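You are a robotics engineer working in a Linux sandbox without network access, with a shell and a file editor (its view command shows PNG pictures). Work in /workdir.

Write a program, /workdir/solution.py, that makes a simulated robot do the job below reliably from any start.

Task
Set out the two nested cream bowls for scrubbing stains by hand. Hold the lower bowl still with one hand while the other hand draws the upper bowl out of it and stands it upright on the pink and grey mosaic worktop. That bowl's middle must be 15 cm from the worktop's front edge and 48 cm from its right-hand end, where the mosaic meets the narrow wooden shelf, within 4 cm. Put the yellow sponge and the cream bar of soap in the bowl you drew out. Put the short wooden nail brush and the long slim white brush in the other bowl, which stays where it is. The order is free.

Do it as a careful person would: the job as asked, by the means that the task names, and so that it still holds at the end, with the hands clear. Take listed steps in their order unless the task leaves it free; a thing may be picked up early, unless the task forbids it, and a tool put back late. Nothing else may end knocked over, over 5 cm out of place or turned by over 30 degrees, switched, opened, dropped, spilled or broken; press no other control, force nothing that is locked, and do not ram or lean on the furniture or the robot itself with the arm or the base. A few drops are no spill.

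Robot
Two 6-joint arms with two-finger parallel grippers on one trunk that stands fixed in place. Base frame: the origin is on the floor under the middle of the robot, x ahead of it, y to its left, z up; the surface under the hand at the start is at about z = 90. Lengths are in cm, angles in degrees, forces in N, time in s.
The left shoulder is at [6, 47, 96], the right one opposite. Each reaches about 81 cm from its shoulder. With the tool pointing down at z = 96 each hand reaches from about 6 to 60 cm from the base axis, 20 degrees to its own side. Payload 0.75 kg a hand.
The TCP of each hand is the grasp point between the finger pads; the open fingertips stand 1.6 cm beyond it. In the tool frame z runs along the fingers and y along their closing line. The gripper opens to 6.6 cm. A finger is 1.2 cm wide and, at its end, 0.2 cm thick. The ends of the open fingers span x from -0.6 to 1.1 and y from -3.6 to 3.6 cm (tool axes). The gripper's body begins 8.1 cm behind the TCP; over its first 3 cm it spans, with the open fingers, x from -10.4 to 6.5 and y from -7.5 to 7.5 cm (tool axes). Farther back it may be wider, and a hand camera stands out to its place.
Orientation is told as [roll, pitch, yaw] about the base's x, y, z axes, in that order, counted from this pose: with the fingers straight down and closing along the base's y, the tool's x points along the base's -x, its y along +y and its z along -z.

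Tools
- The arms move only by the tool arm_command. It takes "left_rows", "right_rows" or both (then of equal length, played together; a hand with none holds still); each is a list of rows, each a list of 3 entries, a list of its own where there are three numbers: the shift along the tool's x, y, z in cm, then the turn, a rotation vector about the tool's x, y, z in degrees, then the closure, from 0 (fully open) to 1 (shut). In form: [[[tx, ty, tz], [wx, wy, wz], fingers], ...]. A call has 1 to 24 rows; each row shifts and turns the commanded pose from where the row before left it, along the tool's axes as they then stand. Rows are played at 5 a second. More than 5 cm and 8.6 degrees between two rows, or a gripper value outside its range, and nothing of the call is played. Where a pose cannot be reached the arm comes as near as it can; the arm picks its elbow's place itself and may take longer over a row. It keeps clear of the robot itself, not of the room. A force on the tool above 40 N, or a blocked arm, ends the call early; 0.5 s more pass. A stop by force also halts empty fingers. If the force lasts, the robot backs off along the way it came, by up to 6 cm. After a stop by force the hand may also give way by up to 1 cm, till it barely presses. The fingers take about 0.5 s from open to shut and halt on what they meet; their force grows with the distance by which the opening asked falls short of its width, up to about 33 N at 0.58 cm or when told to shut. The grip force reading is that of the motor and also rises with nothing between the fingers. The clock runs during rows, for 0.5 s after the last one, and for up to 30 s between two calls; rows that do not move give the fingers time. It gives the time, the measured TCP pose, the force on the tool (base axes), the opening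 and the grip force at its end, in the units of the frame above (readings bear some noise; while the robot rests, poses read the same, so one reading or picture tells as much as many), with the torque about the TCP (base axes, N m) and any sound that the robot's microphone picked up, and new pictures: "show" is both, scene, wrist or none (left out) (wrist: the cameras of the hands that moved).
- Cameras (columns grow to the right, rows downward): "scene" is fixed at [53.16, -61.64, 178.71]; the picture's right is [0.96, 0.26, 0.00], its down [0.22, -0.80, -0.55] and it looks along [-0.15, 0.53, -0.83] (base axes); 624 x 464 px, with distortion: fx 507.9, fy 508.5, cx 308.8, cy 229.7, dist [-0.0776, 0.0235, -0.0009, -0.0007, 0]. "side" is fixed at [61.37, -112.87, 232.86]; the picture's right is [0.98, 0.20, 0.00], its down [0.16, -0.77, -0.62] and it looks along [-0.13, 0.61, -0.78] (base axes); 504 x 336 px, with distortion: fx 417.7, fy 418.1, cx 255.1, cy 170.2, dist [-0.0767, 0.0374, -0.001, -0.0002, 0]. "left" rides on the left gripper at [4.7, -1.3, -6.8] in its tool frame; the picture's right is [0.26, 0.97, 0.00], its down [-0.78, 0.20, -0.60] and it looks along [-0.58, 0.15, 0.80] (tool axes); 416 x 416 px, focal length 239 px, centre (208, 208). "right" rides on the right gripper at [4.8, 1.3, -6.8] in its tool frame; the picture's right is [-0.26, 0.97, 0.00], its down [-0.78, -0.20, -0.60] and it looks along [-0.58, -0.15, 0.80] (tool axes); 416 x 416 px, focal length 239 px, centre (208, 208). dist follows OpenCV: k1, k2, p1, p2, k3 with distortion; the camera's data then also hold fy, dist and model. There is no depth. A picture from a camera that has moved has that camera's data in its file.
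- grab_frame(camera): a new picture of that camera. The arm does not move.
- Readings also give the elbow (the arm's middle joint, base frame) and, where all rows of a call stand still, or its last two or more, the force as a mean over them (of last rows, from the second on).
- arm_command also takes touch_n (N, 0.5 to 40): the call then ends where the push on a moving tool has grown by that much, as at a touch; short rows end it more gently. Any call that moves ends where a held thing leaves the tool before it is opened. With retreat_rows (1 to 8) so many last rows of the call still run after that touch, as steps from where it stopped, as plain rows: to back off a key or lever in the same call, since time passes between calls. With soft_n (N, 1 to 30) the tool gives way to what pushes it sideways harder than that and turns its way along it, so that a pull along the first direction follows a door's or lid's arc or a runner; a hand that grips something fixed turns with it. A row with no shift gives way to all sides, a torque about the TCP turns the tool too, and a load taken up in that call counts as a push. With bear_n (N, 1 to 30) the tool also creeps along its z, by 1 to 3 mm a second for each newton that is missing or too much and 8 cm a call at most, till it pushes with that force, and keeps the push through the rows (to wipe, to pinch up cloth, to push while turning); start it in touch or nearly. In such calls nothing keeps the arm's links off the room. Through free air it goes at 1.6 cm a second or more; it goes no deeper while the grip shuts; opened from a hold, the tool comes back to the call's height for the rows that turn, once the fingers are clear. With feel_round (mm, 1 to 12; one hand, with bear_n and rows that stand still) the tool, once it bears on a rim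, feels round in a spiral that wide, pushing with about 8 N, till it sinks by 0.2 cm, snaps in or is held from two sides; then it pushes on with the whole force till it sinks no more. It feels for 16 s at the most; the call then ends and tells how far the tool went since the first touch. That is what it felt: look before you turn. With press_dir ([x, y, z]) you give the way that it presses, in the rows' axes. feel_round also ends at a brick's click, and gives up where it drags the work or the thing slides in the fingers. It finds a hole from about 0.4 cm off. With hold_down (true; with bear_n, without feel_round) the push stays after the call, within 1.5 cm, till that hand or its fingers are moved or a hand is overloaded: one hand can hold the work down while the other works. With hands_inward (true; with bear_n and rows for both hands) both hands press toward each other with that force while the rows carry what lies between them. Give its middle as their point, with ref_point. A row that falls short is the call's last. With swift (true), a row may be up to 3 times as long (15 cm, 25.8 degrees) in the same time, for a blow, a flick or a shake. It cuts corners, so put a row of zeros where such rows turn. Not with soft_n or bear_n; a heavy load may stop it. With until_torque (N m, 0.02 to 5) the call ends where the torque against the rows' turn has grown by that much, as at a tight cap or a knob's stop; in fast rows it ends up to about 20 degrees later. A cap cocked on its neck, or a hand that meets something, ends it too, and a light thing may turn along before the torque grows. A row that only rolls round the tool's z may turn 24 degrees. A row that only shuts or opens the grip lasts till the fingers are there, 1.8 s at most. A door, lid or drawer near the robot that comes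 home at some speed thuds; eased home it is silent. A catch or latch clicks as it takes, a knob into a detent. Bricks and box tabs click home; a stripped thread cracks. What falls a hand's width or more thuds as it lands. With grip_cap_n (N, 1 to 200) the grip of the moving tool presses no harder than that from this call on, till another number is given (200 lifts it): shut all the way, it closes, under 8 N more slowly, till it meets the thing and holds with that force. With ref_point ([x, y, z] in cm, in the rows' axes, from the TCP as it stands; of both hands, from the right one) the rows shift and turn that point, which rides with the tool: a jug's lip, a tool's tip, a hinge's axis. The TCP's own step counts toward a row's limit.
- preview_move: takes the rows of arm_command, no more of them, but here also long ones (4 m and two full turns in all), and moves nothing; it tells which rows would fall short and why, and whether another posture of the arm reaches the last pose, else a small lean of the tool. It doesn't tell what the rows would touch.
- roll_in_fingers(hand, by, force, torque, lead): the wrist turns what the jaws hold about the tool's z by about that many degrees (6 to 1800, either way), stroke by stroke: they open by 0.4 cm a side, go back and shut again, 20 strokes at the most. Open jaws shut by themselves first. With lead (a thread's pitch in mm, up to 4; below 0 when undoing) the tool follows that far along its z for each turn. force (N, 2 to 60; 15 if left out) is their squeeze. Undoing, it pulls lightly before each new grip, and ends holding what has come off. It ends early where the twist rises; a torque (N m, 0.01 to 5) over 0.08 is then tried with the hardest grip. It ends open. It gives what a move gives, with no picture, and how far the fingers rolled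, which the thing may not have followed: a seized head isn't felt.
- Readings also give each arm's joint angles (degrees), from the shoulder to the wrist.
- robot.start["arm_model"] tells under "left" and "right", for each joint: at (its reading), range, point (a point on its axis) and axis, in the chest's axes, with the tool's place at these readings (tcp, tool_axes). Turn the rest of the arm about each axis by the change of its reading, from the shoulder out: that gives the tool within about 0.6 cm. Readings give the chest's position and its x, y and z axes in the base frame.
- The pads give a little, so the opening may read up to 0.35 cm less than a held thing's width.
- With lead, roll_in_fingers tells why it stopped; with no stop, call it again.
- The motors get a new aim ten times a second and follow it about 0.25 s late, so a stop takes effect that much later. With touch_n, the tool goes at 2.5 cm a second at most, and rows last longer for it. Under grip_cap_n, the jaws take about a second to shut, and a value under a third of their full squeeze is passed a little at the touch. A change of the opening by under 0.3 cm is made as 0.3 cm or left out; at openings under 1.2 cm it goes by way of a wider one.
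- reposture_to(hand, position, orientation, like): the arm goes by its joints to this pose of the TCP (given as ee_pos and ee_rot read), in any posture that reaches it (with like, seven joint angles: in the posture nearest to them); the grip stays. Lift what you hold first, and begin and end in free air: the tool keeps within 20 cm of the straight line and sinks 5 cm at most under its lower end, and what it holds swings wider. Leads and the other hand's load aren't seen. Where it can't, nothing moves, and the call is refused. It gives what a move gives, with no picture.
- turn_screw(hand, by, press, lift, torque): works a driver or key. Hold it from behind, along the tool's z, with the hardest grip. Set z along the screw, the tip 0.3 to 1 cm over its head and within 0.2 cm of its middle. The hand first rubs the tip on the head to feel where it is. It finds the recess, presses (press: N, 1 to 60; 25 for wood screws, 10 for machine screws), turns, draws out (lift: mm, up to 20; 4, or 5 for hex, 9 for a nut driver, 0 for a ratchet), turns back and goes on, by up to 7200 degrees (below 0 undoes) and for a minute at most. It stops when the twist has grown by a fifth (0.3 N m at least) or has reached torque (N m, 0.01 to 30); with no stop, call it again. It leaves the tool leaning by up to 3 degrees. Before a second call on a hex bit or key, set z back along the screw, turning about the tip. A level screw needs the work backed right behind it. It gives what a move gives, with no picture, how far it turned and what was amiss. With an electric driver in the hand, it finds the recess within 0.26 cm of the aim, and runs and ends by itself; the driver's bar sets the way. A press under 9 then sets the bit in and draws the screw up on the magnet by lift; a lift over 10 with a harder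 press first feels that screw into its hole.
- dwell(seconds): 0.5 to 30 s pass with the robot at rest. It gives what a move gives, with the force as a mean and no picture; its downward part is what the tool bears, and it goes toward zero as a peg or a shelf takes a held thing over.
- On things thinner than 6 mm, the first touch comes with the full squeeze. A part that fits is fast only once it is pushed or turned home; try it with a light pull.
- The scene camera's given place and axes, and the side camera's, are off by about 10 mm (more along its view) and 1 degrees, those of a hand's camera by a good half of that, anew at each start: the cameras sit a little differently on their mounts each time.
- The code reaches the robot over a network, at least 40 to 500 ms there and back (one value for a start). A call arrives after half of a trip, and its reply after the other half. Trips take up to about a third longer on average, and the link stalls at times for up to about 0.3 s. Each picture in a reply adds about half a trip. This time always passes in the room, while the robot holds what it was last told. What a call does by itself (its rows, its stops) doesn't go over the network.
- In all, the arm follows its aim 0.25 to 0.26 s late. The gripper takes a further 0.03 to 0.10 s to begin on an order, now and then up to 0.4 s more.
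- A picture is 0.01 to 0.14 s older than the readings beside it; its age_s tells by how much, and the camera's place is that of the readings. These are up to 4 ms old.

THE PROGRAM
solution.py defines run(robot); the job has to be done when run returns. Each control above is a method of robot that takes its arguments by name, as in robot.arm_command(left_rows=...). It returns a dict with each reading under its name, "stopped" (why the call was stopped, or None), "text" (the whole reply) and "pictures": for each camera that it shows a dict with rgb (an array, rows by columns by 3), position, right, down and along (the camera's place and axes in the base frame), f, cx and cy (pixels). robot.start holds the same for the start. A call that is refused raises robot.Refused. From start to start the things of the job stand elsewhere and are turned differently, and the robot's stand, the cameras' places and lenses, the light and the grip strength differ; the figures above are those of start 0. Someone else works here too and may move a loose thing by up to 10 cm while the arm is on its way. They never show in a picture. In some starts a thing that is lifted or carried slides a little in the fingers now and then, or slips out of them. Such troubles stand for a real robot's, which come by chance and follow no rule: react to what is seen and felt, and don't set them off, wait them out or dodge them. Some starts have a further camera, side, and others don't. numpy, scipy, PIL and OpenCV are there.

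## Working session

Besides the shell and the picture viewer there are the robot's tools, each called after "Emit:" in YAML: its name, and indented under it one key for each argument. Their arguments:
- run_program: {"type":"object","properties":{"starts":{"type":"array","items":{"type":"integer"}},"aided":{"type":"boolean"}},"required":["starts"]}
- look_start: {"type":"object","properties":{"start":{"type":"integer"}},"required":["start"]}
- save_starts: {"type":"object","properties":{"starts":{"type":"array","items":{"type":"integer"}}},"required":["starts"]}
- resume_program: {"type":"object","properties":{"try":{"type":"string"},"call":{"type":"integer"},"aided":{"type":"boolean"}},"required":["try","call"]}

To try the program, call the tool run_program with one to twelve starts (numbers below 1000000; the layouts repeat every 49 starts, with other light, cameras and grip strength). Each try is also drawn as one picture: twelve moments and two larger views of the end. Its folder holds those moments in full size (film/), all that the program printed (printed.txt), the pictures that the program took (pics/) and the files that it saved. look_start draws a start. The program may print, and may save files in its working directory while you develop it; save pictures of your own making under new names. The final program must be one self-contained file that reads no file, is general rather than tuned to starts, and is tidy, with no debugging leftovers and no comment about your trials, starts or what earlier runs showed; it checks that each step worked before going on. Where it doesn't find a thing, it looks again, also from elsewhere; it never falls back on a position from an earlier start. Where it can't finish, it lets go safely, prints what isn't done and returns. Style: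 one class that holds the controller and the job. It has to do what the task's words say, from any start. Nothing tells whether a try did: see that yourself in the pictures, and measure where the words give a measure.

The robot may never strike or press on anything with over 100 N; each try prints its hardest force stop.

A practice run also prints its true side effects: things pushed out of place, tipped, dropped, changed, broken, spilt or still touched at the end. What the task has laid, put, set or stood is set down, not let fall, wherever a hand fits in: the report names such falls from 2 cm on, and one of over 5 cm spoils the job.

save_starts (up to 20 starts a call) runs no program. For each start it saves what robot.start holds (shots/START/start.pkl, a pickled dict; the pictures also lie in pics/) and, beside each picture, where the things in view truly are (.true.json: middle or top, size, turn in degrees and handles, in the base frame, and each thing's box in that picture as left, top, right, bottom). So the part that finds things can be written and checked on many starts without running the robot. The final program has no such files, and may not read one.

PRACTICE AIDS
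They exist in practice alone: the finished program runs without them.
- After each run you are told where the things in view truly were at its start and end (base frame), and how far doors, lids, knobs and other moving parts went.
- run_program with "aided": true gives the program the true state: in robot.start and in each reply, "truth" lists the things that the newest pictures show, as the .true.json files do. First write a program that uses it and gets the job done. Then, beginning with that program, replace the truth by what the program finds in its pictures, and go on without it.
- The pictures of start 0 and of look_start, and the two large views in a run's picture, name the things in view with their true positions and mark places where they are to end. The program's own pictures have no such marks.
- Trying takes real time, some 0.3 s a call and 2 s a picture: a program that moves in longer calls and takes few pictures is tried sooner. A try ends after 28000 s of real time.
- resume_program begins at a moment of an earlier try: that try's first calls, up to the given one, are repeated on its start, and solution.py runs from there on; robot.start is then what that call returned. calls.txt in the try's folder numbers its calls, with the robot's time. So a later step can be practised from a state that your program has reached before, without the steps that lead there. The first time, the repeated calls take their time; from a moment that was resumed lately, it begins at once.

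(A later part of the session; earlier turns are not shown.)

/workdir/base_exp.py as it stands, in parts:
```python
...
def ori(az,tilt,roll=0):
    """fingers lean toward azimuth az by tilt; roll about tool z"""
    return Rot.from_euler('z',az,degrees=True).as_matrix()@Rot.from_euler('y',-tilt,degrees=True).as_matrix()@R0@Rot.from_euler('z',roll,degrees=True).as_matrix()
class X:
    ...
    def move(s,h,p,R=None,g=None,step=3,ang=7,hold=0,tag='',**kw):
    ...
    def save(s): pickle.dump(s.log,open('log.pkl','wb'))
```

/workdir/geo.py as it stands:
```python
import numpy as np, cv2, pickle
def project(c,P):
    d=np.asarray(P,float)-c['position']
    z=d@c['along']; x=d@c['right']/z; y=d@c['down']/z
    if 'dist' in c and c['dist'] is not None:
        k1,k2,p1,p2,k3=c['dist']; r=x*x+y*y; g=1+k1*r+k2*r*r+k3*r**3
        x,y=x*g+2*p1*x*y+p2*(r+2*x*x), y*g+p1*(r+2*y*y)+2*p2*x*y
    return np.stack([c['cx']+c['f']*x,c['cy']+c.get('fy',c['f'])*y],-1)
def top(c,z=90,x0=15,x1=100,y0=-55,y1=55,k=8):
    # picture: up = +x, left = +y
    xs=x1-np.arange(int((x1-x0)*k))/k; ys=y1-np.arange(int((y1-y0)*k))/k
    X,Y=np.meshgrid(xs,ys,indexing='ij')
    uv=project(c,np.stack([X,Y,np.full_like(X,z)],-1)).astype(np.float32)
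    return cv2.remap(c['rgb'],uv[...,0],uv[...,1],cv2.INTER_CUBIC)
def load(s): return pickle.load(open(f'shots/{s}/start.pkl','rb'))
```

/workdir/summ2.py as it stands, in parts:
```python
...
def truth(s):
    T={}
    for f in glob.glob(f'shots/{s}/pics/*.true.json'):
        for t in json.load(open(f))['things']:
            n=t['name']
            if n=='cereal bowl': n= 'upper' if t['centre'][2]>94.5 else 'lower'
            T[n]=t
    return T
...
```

View /workdir/v/g.png

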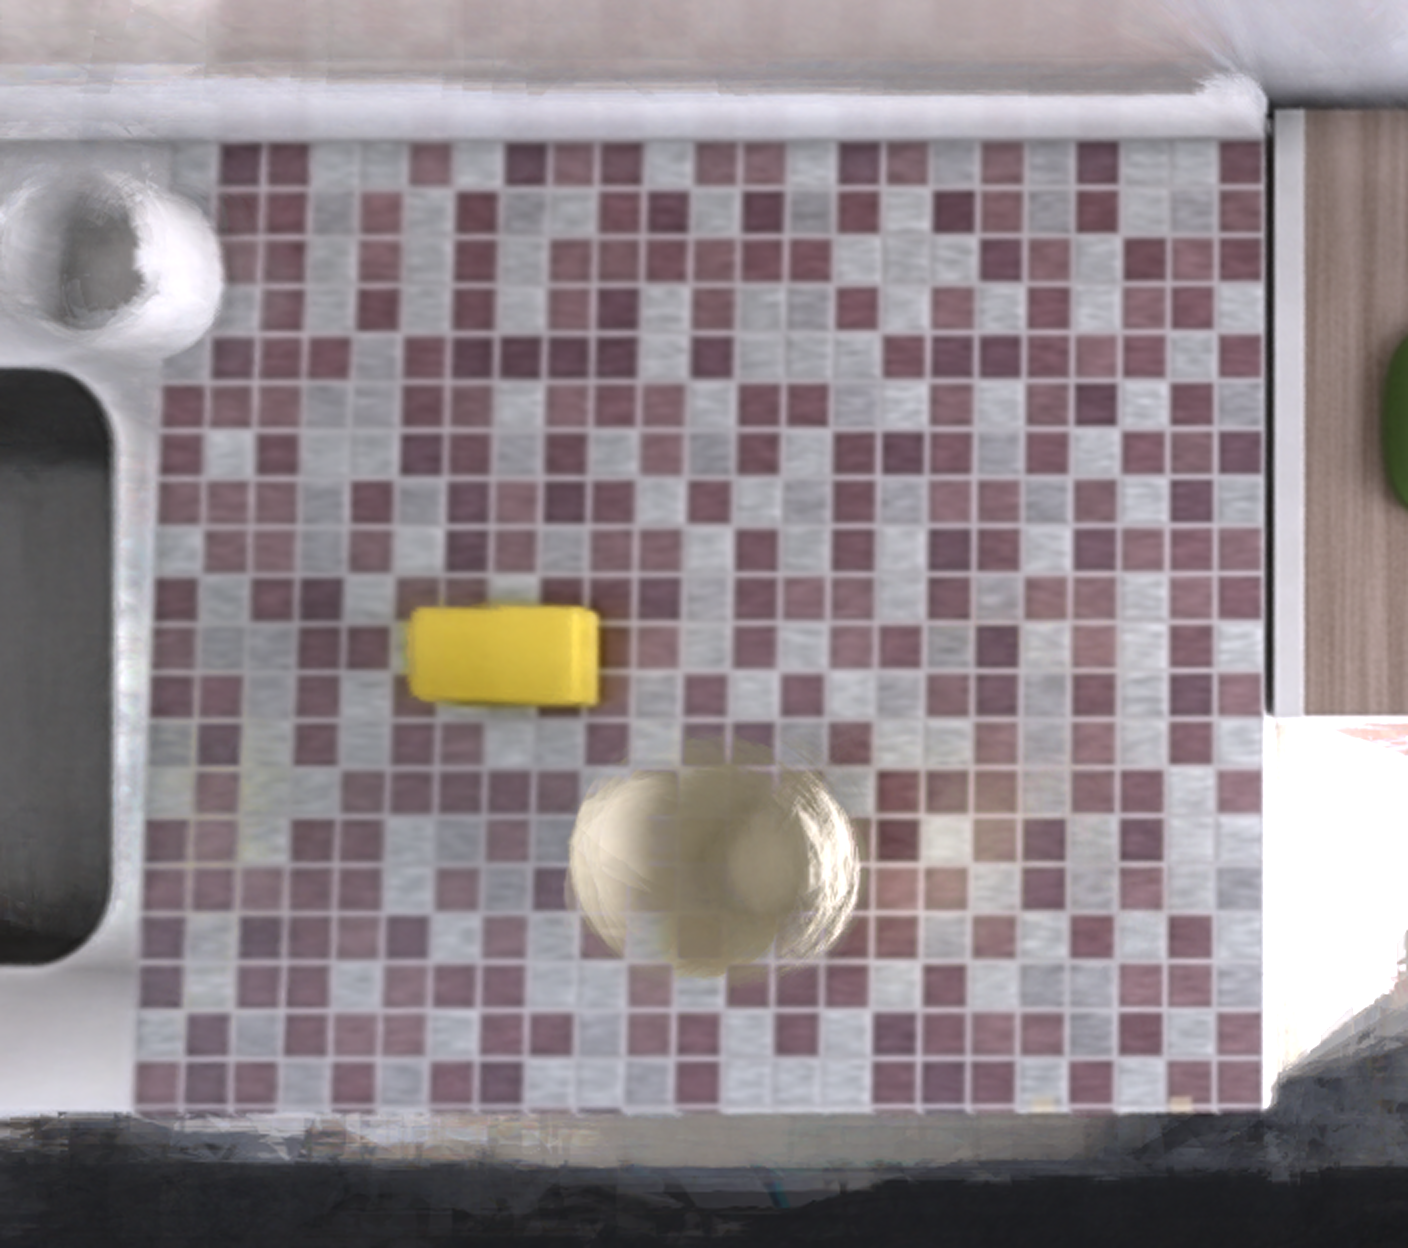

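```bash
cd /workdir; cat > lattice.py <<'E'
import pickle,numpy as np,cv2
from scipy.ndimage import map_coordinates
from scipy.optimize import least_squares
M=pickle.load(open('map.pkl','rb')); ref=np.nan_to_num(M['ref'],nan=50); K=M['K'];X0=M['X0'];Y0=M['Y0']
G=ref[...,1]; red=np.log(ref[...,0]+8)-np.log(ref[...,1]+8)
S=lambda im,x,y: map_coordinates(im,[(np.asarray(x)-X0)*K,(np.asarray(y)-Y0)*K],order=3,mode='nearest')
# rough: from picture
fx,bx=66-1108/16,66-139/16; ry=76-1263/16; lf,lb=76-135/16,76-171/16
print(fx,bx,ry,lf,lb)
def pos(u,v): # u rows 0..20, v cols 0..23
    return fx+(bx-fx)*u/20+0*v, ry+((lf+(lb-lf)*u/20)-ry)*v/23
U,V=np.meshgrid(np.arange(20)+.5,np.arange(23)+.5,indexing='ij')
x,y=pos(U,V); rb=cv2.GaussianBlur(red,(0,0),3); r=S(rb,x,y); g=S(cv2.GaussianBlur(G,(0,0),3),x,y); bl=S(cv2.GaussianBlur(np.log(ref[...,1]+8)-np.log(ref[...,2]+8),(0,0),3),x,y)
lab=np.where(bl>0.12,'?',np.where(r>.08,'#','.'))
for row in lab[::-1]: print(''.join(row[::-1]))
# ridge between two pink tiles
A=[];B=[]
t=np.linspace(-.8,.8,65); w=np.linspace(-.3,.3,9)
def ridge(p):
    p=p-np.linspace(p[:6].mean(),p[-6:].mean(),len(p)); q=np.clip(p-.3*p.max(),0,None); return (q*t).sum()/q.sum(), (p>.5*p.max()).sum()*.025
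for i in range(20):
    for j in range(23):
        if i and lab[i,j]==lab[i-1,j]=='#':
            x,y=pos(i,j+.5+w); d,wd=ridge(S(G,x[None]+t[:,None],y[None]+0*t[:,None]).mean(1)); A.append((i,j+.5,x[0]+d,wd))
        if j and lab[i,j]==lab[i,j-1]=='#':
            x,y=pos(i+.5+w,j); d,wd=ridge(S(G,x[None]+0*t[:,None],y[None]+t[:,None]).mean(1)); B.append((i+.5,j,y.mean()+d,wd))
A=np.array(A);B=np.array(B)
for nm,D in(('x',A),('y',B)):
    u,v=D[:,0]/20,D[:,1]/23; F=np.stack([u*0+1,u,v,u*v],1)
    r=least_squares(lambda p:F@p-D[:,2],np.zeros(4),loss='soft_l1',f_scale=.02); print(nm,r.x.round(3),np.median(abs(r.fun)).round(3),abs(r.fun).max().round(3),np.median(D[:,3]))
    k=0 if nm=='x' else 1
    print([round(float(np.median(r.fun[D[:,k]==i])),2) for i in np.unique(D[:,k])])
    F=np.stack([u*0+1,u,v,u*v,u*u,v*v],1)
    r=least_squares(lambda p:F@p-D[:,2],np.zeros(6),loss='soft_l1',f_scale=.02); print(nm,r.x.round(3),np.median(abs(r.fun)).round(3),abs(r.fun).max().round(3))
E
python3 lattice.py
```

```text
-3.25 57.3125 -2.9375 67.5625 65.3125
.##..#.###.##.##.#.#..#
.##.#.#..##.#.#.##.#..#
.##.#.#.######...##.###
..#.#.#.##.#..#.#.#.##.
.###.#####.#...######.#
###..##.###.##..#.##.#.
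#.#..##.#.#.#.###.#.###
###.#.####.#..#.##.#.#.
.##.#.##.##.#.#.##.####
#.##.##??##.###.#.##.##
#..##?????#.#.##.#.#.#.
##.#.?????.#.#..##.#.##
.#.#.##..#.##.#..#.#.#.
.#..#####.????.###.##.#
##.##..#...???.#.##.#..
#####.#.#.????.##.#.#..
#.####.#.#.??.##.#.#.#.
#.##.###..#.###.#...##.
.#.###.##.##.#.####.#.#
###.#.##...#...###.#.##
x [-3.2030e+00  6.0502e+01 -5.4000e-02 -1.3700e-01] 0.013 0.046 0.42500000000000004
[0.02, 0.02, 0.02, -0.02, -0.02, -0.02, -0.01, -0.01, -0.0, 0.0, -0.01, -0.01, -0.02, -0.01, 0.01, 0.0, 0.01, 0.01, 0.02]
x [-3.2330e+00  6.0661e+01 -4.3000e-02 -1.3800e-01 -1.5900e-01 -1.0000e-02] 0.011 0.047
y [-2.982 -0.09  70.704 -2.305] 0.012 0.044 0.5
[0.01, 0.01, 0.0, -0.01, 0.01, 0.01, -0.01, -0.0, -0.02, -0.0, -0.02, -0.02, -0.02, -0.02, -0.01, 0.0, 0.0, 0.0, 0.01, 0.0, 0.01, 0.01]
y [-3.0050e+00 -9.8000e-02  7.0841e+01 -2.3220e+00  1.4000e-02 -1.2600e-01] 0.011 0.052
```

```bash
cd /workdir; mkdir -p src; cat > src/a_mosaic.py <<'E'
import cv2
import numpy as np
from scipy.ndimage import map_coordinates
from scipy.optimize import least_squares
from scipy.spatial.transform import Rotation

# The mosaic as seen from the robot: '#' is a pink tile, '.' a grey one.
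TILES = """
.##..#.###.##.##.#.#..#
.##.#.#..##.#.#.##.#..#
.##.#.#.######...##.###
..#.#.#.##.#..#.#.#.##.
.###.#####.#...######.#
###..##.###.##..#.##.#.
#.#..##.#.#.#.###.#.###
###.#.####.#..#.##.#.#.
.##.#.##.##.#.#.##.####
#.##.##.###.###.#.##.##
#..##?????#.#.##.#.#.#.
##.#.?????.#.#..##.#.##
.#.#.##..#.##.#..#.#.#.
.#..#####.????.###.##.#
##.##..#...???.#.##.#..
#####.#.#.????.##.#.#..
#.####.#.#.??.##.#.#.#.
#.##.###..#.###.#...##.
.#.###.##.##.#.####.#.#
###.#.##...#...###.#.##
"""
PINK = np.array([[c == '#' for c in row[::-1]] for row in TILES.split()[::-1]])
DEPTH, FRONT_WIDTH, BACK_WIDTH = 60.45, 70.7, 68.4
GROUT = 0.45
MAP_SCALE, MAP_MARGIN = 4, 12
UP = np.array([0.0, 0.0, 1.0])


# ---------------------------------------------------------------- geometry

def turn(vector):
    """The rotation matrix of a rotation vector in degrees."""
    return Rotation.from_rotvec(vector, degrees=True).as_matrix()


def turn_vector(matrix):
    return Rotation.from_matrix(matrix).as_rotvec(degrees=True)


def unit(v):
    return np.asarray(v, float) / np.linalg.norm(v)


def heading(degrees):
    return np.array([np.cos(np.radians(degrees)), np.sin(np.radians(degrees)), 0.0])


def make_view(picture, place, axes):
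    """A picture with its camera's place and axes (columns: right, down, along)."""
    rgb = np.asarray(picture['rgb'], np.float32)
    return {'rgb': rgb, 'log': np.log(rgb + 6), 'p': place, 'R': axes,
            'f': np.array([picture['f'], picture.get('fy', picture['f'])]),
            'c': np.array([picture['cx'], picture['cy']]),
            'dist': np.array(picture.get('dist', np.zeros(5)), float)}


def project(view, points):
    d = (np.asarray(points, float) - view['p']) @ view['R']
    xy = np.clip(d[..., :2] / np.maximum(d[..., 2:], 1e-3), -1.5, 1.5)
    if view['dist'].any():
        k1, k2, p1, p2, k3 = view['dist']
        x, y = xy[..., 0], xy[..., 1]
        r = x * x + y * y
        g = 1 + r * (k1 + r * (k2 + r * k3))
        xy = np.stack([x * g + 2 * p1 * x * y + p2 * (r + 2 * x * x),
                       y * g + p1 * (r + 2 * y * y) + 2 * p2 * x * y], -1)
    return xy * view['f'] + view['c']


def rays(view, pixels):
    """Directions through the pixels, in the camera's axes."""
    xy = (np.asarray(pixels, float).reshape(-1, 2) - view['c']) / view['f']
    if view['dist'].any():
        xy = cv2.undistortPoints(xy[:, None], np.eye(3), view['dist'])[:, 0]
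    return np.column_stack([xy, np.ones(len(xy))])


def on_plane(view, directions, z=0.0):
    d = directions @ view['R'].T
    return view['p'] + d * ((z - view['p'][2]) / np.minimum(d[..., 2], -1e-3))[..., None]


def nudged(view, change):
    """The view turned by change[:3] and shifted by change[3:]."""
    return {**view, 'R': turn(change[:3]) @ view['R'], 'p': view['p'] + change[3:]}


def sample(image, pixels):
    return map_coordinates(image, [pixels[..., 1], pixels[..., 0]], order=1, mode='nearest')


def in_picture(view, pixels, margin=2):
    size = np.array(view['rgb'].shape[1::-1])
    return np.all((pixels > margin) & (pixels < size - 1 - margin), -1)


def blur(image, sigma):
    return cv2.GaussianBlur(image, (0, 0), sigma)


# ---------------------------------------------------------------- the mosaic

def tile_point(row, column):
    """The worktop point at these tile counts from the front edge and the right-hand end."""
    u, v = np.broadcast_arrays(row / PINK.shape[0], column / PINK.shape[1])
    return np.stack([u * DEPTH, v * (FRONT_WIDTH + u * (BACK_WIDTH - FRONT_WIDTH)), 0 * u], -1)


def tile_counts(points):
    u = points[..., 0] / DEPTH
    v = points[..., 1] / (FRONT_WIDTH + np.clip(u, 0, 1) * (BACK_WIDTH - FRONT_WIDTH))
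    return u * PINK.shape[0], v * PINK.shape[1]


def on_mosaic(points, margin=0.0):
    x, y = points[..., 0], points[..., 1]
    width = FRONT_WIDTH + x / DEPTH * (BACK_WIDTH - FRONT_WIDTH)
    return (x > -margin) & (x < DEPTH + margin) & (y > -margin) & (y < width + margin)


def on_pink(points, inset=0.0):
    """Whether the points lie on a pink tile, at least inset (in tiles) from its grout line."""
    row, column = tile_counts(points)
    pink = PINK[np.clip(row, 0, PINK.shape[0] - 1).astype(int),
                np.clip(column, 0, PINK.shape[1] - 1).astype(int)]
    inner = np.maximum(abs(row % 1 - 0.5), abs(column % 1 - 0.5)) < 0.5 - inset
    return pink & inner & on_mosaic(points)


def ground_grid(x_range, y_range, scale):
    x, y = np.meshgrid(np.arange(*x_range, 1 / scale), np.arange(*y_range, 1 / scale), indexing='ij')
    return np.stack([x, y, 0 * x], -1)


def pink_map(sigma):
    grid = ground_grid((-MAP_MARGIN, DEPTH + MAP_MARGIN), (-MAP_MARGIN, FRONT_WIDTH + MAP_MARGIN), MAP_SCALE)
    return blur(on_pink(grid, 0.05).astype(np.float32), sigma * MAP_SCALE)


def pink_borders():
    """Points on the sides of the pink tiles, with the direction into the tile."""
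    row, column = np.nonzero(PINK)
    points, inward = [], []
    for dr, dc in ((-1, 0), (1, 0), (0, -1), (0, 1)):
        for along in (-0.2, 0.2):
            r, c = row + 0.5 + dr / 2 + along * dc, column + 0.5 + dc / 2 + along * dr
            keep = (r > 0) & (r < PINK.shape[0]) & (c > 0) & (c < PINK.shape[1])
            direction = np.tile([-dr, -dc, 0.0], (keep.sum(), 1))
            points.append(tile_point(r[keep], c[keep]) + direction * GROUT / 2)
            inward.append(direction)
    return np.vstack(points), np.vstack(inward)


PINK_MAPS = {sigma: pink_map(sigma) for sigma in (1.0, 0.5)}
BORDERS, INWARD = pink_borders()


def redness(view):
    return view['log'][..., 0] - view['log'][..., 1]


def find_worktop(view, height):
    """Where the mosaic's front right corner lies in a base-frame view: (place, axes, match)."""
    pattern = PINK_MAPS[0.5][::2, ::2]
    pattern = (pattern - blur(pattern, 6))[2 * MAP_MARGIN:-2 * MAP_MARGIN, 2 * MAP_MARGIN:-2 * MAP_MARGIN]
    grid = ground_grid((-10, 130), (-85, 85), MAP_SCALE / 2)
    red, best = blur(redness(view), 1), None
    for yaw in np.arange(-15, 15.1, 1.5):
        axes = turn(UP * yaw)
        pixels = project(view, grid @ axes.T + UP * height)
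        top = sample(red, pixels)
        top = np.clip(top - blur(top, 6), -0.15, 0.15) * in_picture(view, pixels)
        match = cv2.matchTemplate(top.astype(np.float32), pattern, cv2.TM_CCORR)
        at = np.unravel_index(match.argmax(), match.shape)
        if best is None or match[at] > best[2]:
            best = axes @ grid[at] + UP * height, axes, match[at]
    return best[:2]


def match_pattern(view, hidden, spread):
    """Turn and shift a view, by about spread degrees at most, till the tile pattern fits."""
    height, width = hidden.shape
    pixels = np.mgrid[3:width - 3:5, 3:height - 3:5].reshape(2, -1).T
    directions = rays(view, pixels)
    ground = on_plane(view, directions)
    colour = blur(view['log'], 1.2)[pixels[:, 1], pixels[:, 0]]
    steep = view['p'][2] / np.linalg.norm(ground - view['p'], axis=1)
    keep = on_mosaic(ground, -0.5) & (steep > 0.35) & ~hidden[pixels[:, 1], pixels[:, 0]]
    if keep.sum() < 150:
        return view, 0.0
    yellow = colour[:, 1] - colour[:, 2]
    keep &= (yellow < np.percentile(yellow[keep], 30) + 0.12)
    keep &= colour[:, 0] > np.percentile(colour[keep, 0], 80) - 1.1
    chosen = np.flatnonzero(keep)
    chosen = chosen[np.linspace(0, len(chosen) - 1, min(len(chosen), 1500)).astype(int)]
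    directions, red = directions[chosen], (colour[:, 0] - colour[:, 1])[chosen]
    red = np.clip(red, *np.percentile(red, [15, 85]))
    red = (red - red.mean()) / (red.std() + 1e-6)

    def expected(change, sigma):
        at = (on_plane(nudged(view, change), directions)[:, :2] + MAP_MARGIN) * MAP_SCALE
        value = sample(PINK_MAPS[sigma], at[:, ::-1])
        return (value - value.mean()) / (value.std() + 1e-6)

    def settle(change, sigma):
        weight = np.repeat([2 / spread, 1.0], 3)
        return least_squares(lambda c: np.r_[expected(c + change, sigma) - red, (c + change) * weight],
                             np.zeros(6), jac=lambda c: numeric_jacobian(
                                 lambda k: np.r_[expected(k + change, sigma) - red, (k + change) * weight], c, 0.05),
                             max_nfev=12).x + change

    tilts = np.arange(-spread, spread + 0.1, 1.5)
    guesses = [np.array([a, b, c, 0, 0, 0]) for a in tilts for b in tilts for c in tilts[1::2]]
    guesses.sort(key=lambda g: -expected(g, 1.0) @ red)
    seeds = [np.zeros(6)]
    for guess in guesses:
        if len(seeds) < 4 and all(abs(guess - s)[:2].max() > 2 for s in seeds[1:]):
            seeds.append(guess)
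    fits = [settle(settle(seed, 1.0), 0.5) for seed in seeds]
    scores = [expected(fit, 0.5) @ red / len(red) for fit in fits]
    return nudged(view, fits[int(np.argmax(scores))]), max(scores)


def numeric_jacobian(function, x, step):
    middle = function(x)
    return np.column_stack([(function(x + step * e) - middle) / step for e in np.eye(len(x))])


def peak_offset(profiles):
    """For each row: the place of its maximum, between samples and counted from the middle, and its value."""
    n = profiles.shape[1]
    k = np.clip(profiles.argmax(1), 1, n - 2)
    left, middle, right = (profiles[np.arange(len(k)), k + i] for i in (-1, 0, 1))
    fine = 0.5 * (left - right) / np.minimum(left - 2 * middle + right, -1e-9)
    return k + np.clip(fine, -1, 1) - (n - 1) / 2, middle


def match_borders(view, hidden, reach):
    """Refine a view on the sides of the pink tiles. Returns it and the number of sides that agree."""
    pixels = project(view, BORDERS)
    along = np.cross(INWARD, UP)
    tangent = project(view, BORDERS + 0.1 * along) - pixels
    normal = tangent[:, ::-1] * [1, -1] / (np.linalg.norm(tangent, axis=1, keepdims=True) + 1e-9)
    gain = np.sum((project(view, BORDERS + 0.1 * INWARD) - pixels) * normal, 1) / 0.1
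    keep = in_picture(view, pixels, 6) & (abs(gain) > 1.6) & (sample(hidden.astype(np.float32), pixels) == 0)
    if keep.sum() < 20:
        return view, 0
    points, inward, along, normal, gain = (a[keep] for a in (BORDERS, INWARD, along, normal, gain))
    steps = np.linspace(-reach - 0.2, reach + 0.2, int(2 * reach / 0.05) + 9)
    strip = (points[:, None, None] + steps[None, :, None, None] * inward[:, None, None]
             + np.linspace(-0.4, 0.4, 5)[None, None, :, None] * along[:, None, None])
    profile = sample(blur(view['log'][..., 1], 0.6), project(view, strip)).mean(2)
    offset, drop = peak_offset(profile[:, :-6] - profile[:, 6:])
    good = (drop > 0.06) & (drop < 1.1) & (abs(offset) * 0.05 < reach)
    if good.sum() < 20:
        return view, 0
    seen = project(view, points + inward * offset[:, None] * (steps[1] - steps[0]))
    points, normal, gain, seen = points[good], normal[good], gain[good], seen[good]
    scale = np.sign(gain) / np.hypot(0.25, 0.03 * gain)

    def misfit(x):
        gap = np.sum((project(nudged(view, x[:6]), points) - seen) * normal, 1)
        return (gap + x[6] * gain) * scale + x[7]

    fit = least_squares(misfit, np.zeros(8), loss='cauchy', f_scale=reach * 3)
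    return nudged(view, fit.x[:6]), int(np.sum(abs(fit.fun) < 1.5))


def register(view, hidden, spread):
    """The view with its camera's true pose over the worktop, or None if the mosaic isn't recognised."""
    view, score = match_pattern(view, hidden, spread)
    if score < 0.5:
        return None
    for reach in (0.6, 0.3):
        view, agreeing = match_borders(view, hidden, reach)
    view['quality'] = (round(float(score), 2), agreeing)
    return view if agreeing >= 50 else None
E
cat > t2.py <<'E'
import sys,time,pickle; sys.path.insert(0,'src')
from a_mosaic import *
from geo import load; from summ2 import truth
def pv(pic,o): return make_view(pic,np.array(pic['position'])-o,np.column_stack([pic['right'],pic['down'],pic['along']]))
def dark(v): return cv2.dilate((blur(v['rgb'].max(2),1.5)<38).astype(np.uint8),np.ones((7,7)))>0
if __name__=='__main__':
  for s in range(int(sys.argv[1]),int(sys.argv[2])):
    d=load(s); w=truth(s)['mosaic worktop']['top']; o=np.array([w[0]-23-3.23,w[1]-31-3.02,90])
    t=time.time(); c,A=find_worktop(pv(d['pictures']['scene'],0),90); print(s,(c-o).round(1),turn_vector(A)[2].round(1),round(time.time()-t,2))
    for n,pic in d['pictures'].items():
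        v=pv(pic,o); t=time.time(); r=register(v,dark(v),7.5 if n in('left','right') else 3)
        if r: print('   ',n,r['quality'],turn_vector(r['R']@v['R'].T).round(2),(r['p']-v['p']).round(2),round(time.time()-t,2))
        else: print('   ',n,None,pic['position'])
E
python3 t2.py 0 12
```

```text
0 [-1.8  0.5  0. ] 0.0 0.31
    scene (0.87, 1605) [-0.26 -0.65 -0.5 ] [0.22 0.07 0.06] 0.25
    right (0.83, 1002) [-0.08  0.83 -1.66] [-0.47 -0.4  -0.43] 0.23
    left (0.91, 151) [ 0.55 -1.56 -2.76] [-0.14  0.31 -1.14] 0.13
    side (0.79, 1042) [ 0.04 -0.03 -0.14] [-0.18  0.83  0.01] 0.15
1 [-1.3 -1.5  0. ] 0.0 0.32
    scene (0.91, 1715) [ 0.59 -0.1  -0.36] [ 0.7  -0.09  0.12] 0.19
    right (0.8, 1138) [-0.09  1.26  7.21] [ 1.15 -0.7  -1.3 ] 0.24
    left None [ 25.4   45.76 124.45]
    side (0.9, 931) [ 0.01 -0.14  0.73] [-0.02 -0.1   0.54] 0.14
2 [-0.3  1.5  0. ] 0.0 0.29
    scene (0.92, 1801) [-0.77 -0.43 -0.23] [-0.48  0.86 -0.59] 0.18
    right None [ 25.41 -45.75 122.62]
    left (0.79, 863) [ 1.62 -0.5   2.55] [-0.4  -0.12  0.36] 0.22
    side (0.9, 1397) [ 0.05 -0.24  0.25] [-0.05  0.22  0.43] 0.17
3 [ 0.5 -0.2  0. ] 1.5 0.27
    scene (0.91, 1749) [ 0.71  1.16 -1.6 ] [ 0.06 -1.52  0.03] 0.2
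    right (0.64, 86) [ 1.91 -1.32 -0.67] [-0.84 -0.09  1.12] 0.12
    left (0.78, 949) [-0.49 -0.77  0.56] [-0.53 -0.23 -0.44] 0.21
    side (0.91, 1350) [ 0.29 -0.09  0.  ] [-0.78  0.22  0.75] 0.15
4 [0.7 1.5 0. ] 0.0 0.27
    scene (0.9, 1714) [-0.3  -0.55 -0.4 ] [-1.3  -1.22 -1.19] 0.16
    right (0.86, 969) [ 3.36 -0.18 -2.44] [-0.04  0.02 -0.1 ] 0.2
    left (0.93, 55) [ 2.31 -0.16  0.29] [-0.44  0.16  0.53] 0.1
    side (0.86, 730) [ 0.35 -0.05  0.19] [-0.84 -0.35  0.53] 0.13
5 [ 1.7 -1.   0. ] 0.0 0.25
    scene (0.89, 1547) [ 0.5   0.4  -0.44] [-0.78  0.26  0.36] 0.18
    right (0.65, 131) [2.3  1.87 1.18] [ 0.27 -0.61 -0.25] 0.12
    left (0.83, 1069) [-2.05 -0.73  1.08] [-0.84 -0.51  0.31] 0.19
    side (0.93, 1501) [ 0.08 -0.1  -0.33] [-0.38  0.01  0.72] 0.14
6 [ 2.7 -2.   0. ] 0.0 0.26
    scene (0.89, 1643) [0.61 1.21 0.75] [-0.23  0.32  0.42] 0.18
    right (0.85, 956) [-1.    0.51  0.43] [ 0.36 -0.78 -0.3 ] 0.19
    left (0.81, 861) [-0.66  0.93 -0.51] [-0.39  0.56 -0.54] 0.19
    side (0.89, 1529) [-0.47  0.06  0.03] [-0.2   0.22 -0.43] 0.16
7 [-1.3 -2.5  0. ] 0.0 0.26
    scene (0.89, 1597) [ 0.7  -0.39  0.  ] [0.63 0.93 0.6 ] 0.19
    right (0.88, 886) [3.16 1.82 1.18] [0.11 0.26 0.  ] 0.22
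    left (0.71, 144) [-0.68  1.58  1.44] [ 1.32 -0.15 -1.07] 0.14
    side (0.69, 1213) [-0.25 -0.19 -0.28] [-0.9   0.03  1.05] 0.15
8 [0.2 1.5 0. ] 0.0 0.25
    scene (0.91, 1678) [-0.9   0.05 -0.03] [-0.37 -0.16  1.53] 0.18
    right (0.69, 223) [ 1.34 -0.35  0.29] [ 0.38 -0.62 -0.77] 0.16
    left None [ 25.32  45.58 122.7 ]
    side (0.92, 1475) [0.44 0.05 0.62] [-0.82 -0.05 -0.13] 0.16
9 [1.2 1.  0. ] 0.0 0.25
    scene (0.91, 1627) [-0.09  0.26  0.49] [-0.07 -1.    0.07] 0.18
    right (0.82, 957) [ 0.32 -1.32 -0.48] [-1.09  0.37  0.03] 0.23
    left (0.85, 1012) [-3.57  0.69 -2.32] [-0.97  0.37  0.52] 0.22
    side None [   2.68 -183.02  220.46]
10 [ 1.7 -0.5  0. ] 0.0 0.26
    scene (0.86, 1589) [0.25 0.09 0.26] [-1.68 -0.53  0.51] 0.18
    right (0.61, 72) [-0.83 -2.91  0.13] [-0.57  0.48 -0.05] 0.15
    left (0.84, 1003) [-1.15  2.08 -3.28] [-0.45  0.23  0.99] 0.2
    side (0.92, 1445) [ 0.35  0.14 -0.14] [-0.41 -0.25  0.31] 0.16
11 [-1.7 -2.5  0. ] -1.5 0.27
    scene (0.89, 1603) [ 0.97 -0.67  1.07] [-1.29  0.7  -0.2 ] 0.19
    right (0.92, 997) [ 1.2   2.4  -0.39] [ 0.19 -0.67 -0.29] 0.2
    left (0.85, 921) [ 1.17  0.63 -2.27] [-0.17  0.78  0.18] 0.21
    side (0.92, 1669) [-0.1  -0.47  0.11] [0.07 0.14 1.07] 0.17
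```

```bash
cd /workdir; cat > bundle.py <<'E'
import sys,time,pickle; sys.path.insert(0,'src')
import a_mosaic as A
from a_mosaic import *
from geo import load; from summ2 import truth
from t2 import pv,dark
import inspect
src=inspect.getsource(A.match_borders).replace("    return nudged(view, fit.x[:6]), int(np.sum(abs(fit.fun) < 1.5))","    k=abs(fit.fun)<1.5\n    return nudged(view, fit.x[:6]),points[k],normal[k],gain[k],seen[k],scale[k]").replace('def match_borders','def mb')
exec(src,A.__dict__)
D=[]
for s in range(40):
    d=load(s); w=truth(s)['mosaic worktop']['top']; o=np.array([w[0]-23-3.23,w[1]-31-3.02,90])
    for n,pic in d['pictures'].items():
        v=pv(pic,o); r=register(v,dark(v),7.5 if n in('left','right') else 3)
        if r and r['quality'][1]>500:
            m=A.mb(r,dark(v),.3); D.append((n,{k:x for k,x in v.items() if k not in('rgb','log')},{k:x for k,x in m[0].items() if k not in('rgb','log')},*m[1:]))
def warp(P,q):
    u,v=tile_counts(P); u=u/20; v=v/23
    return P+np.stack([q[0]*u+q[1]*v+q[2]*u*v+q[6],q[3]*u+q[4]*v+q[5]*u*v+q[7],0*u],1)
q=np.zeros(8)
for it in range(2):
    H=np.zeros((8,8));g=np.zeros(8); c=0;N=0
    for n,v0,v,P,nr,gain,seen,sc in D:
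        def f(x):
            vv=nudged(v,x[:6]); r=(np.sum((project(vv,warp(P,x[8:]))-seen)*nr,1)+x[6]*gain)*sc+x[7]
            pr=np.r_[turn_vector(vv['R']@v0['R'].T)/(0.6 if n in('scene','side') else 2),(vv['p']-v0['p'])/(0.8 if n in('scene','side') else .6)]
            return np.r_[r/1.5,pr]
        x=np.r_[np.zeros(8),q]; J=numeric_jacobian(f,x,1e-3); r=f(x)
        Ja,Jb=J[:,:8],J[:,8:]; Pj=np.linalg.pinv(Ja); Jb=Jb-Ja@(Pj@Jb); r=r-Ja@(Pj@r); H+=Jb.T@Jb; g+=Jb.T@r; c+=r@r;N+=len(r)
    q=q-np.linalg.solve(H,g); print(c/N,q.round(3),np.sqrt(np.diag(np.linalg.inv(H))).round(3))
E
time python3 bundle.py
cat > fing.py <<'E'
from geo import *
rows=[]
for h in('right','left'):
    ims=[load(s)['pictures'][h]['rgb'][100:260,90:330,::-1] for s in (0,1,4)]
    rows.append(np.hstack([cv2.resize((255*(i/255)**.55).astype(np.uint8),None,fx=2.6,fy=2.6,interpolation=cv2.INTER_CUBIC) for i in ims]))
cv2.imwrite('v/g.png',np.vstack(rows))
E
python3 fing.py
```

```text
0.21103849092807891 [-0.111  0.048 -0.018 -0.054 -0.107  0.075  0.325  0.088] [0.042 0.057 0.007 0.049 0.049 0.007 0.065 0.065]
0.20751583715730268 [-0.11   0.048 -0.018 -0.054 -0.108  0.075  0.323  0.087] [0.042 0.057 0.007 0.049 0.049 0.007 0.065 0.064]
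real	0m37.367s
user	0m50.227s
sys	0m1.418s
```

View /workdir/v/g.png

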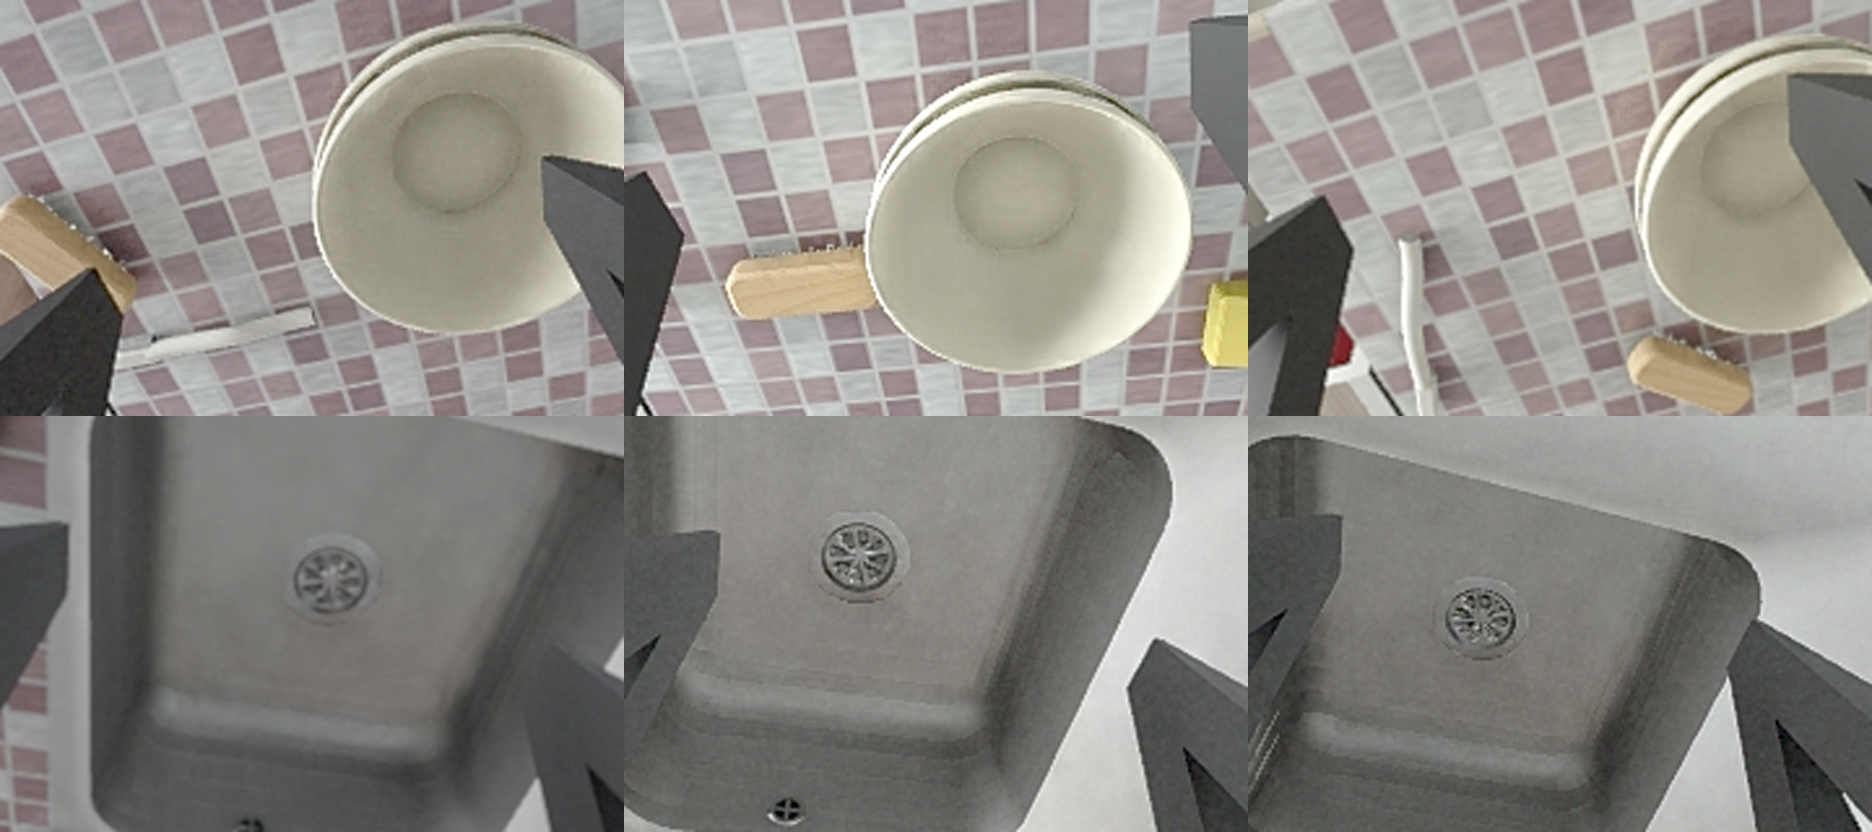

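```bash
cd /workdir; sed -i 's/^DEPTH, FRONT_WIDTH, BACK_WIDTH = .*/DEPTH, FRONT_WIDTH, BACK_WIDTH = 60.35, 70.6, 68.37/' src/a_mosaic.py; cat base_exp.py > solution.py; cat >> solution.py <<'E'
def run(robot):
    x=X(robot)
    T={t['name']:t for t in robot.start['truth']}
    w=np.array(T['mosaic worktop']['top'])
    rng=np.random.default_rng(1)
    for h,s in(('right',-1),('left',1)):
        o='left' if h=='right' else 'right'
        x.move(o,[28,-s*45,114],ori(0,0),tag='park')
        S=np.array([6,47*s,96.])
        p=np.array([w[0]-12,w[1]+s*20,106])
        for g in(0,.25,.5,.75,1,0):
            x.move(h,p,ori(-s*20,0),g=g,hold=4,show='wrist',tag='open%s'%g)
        n=0
        while n<22:
            p=np.array([w[0]+rng.uniform(-20,3),w[1]+s*rng.uniform(-2,30),rng.uniform(15,20)+90])
            az=np.degrees(np.arctan2(*(p-S)[1::-1]))
            R=ori(az+rng.uniform(-30,30),rng.uniform(-5,30),rng.uniform(-100,100))
            if np.linalg.norm(p-20*R[:,2]-S)>59: continue
            n+=1; x.move(h,p,R,hold=1,show='wrist',tag='rnd',step=4.5,ang=8)
        x.move(h,[30,s*30,114],ori(0,0),tag='park')
    x.save()
E
```

```text
(no output)
```

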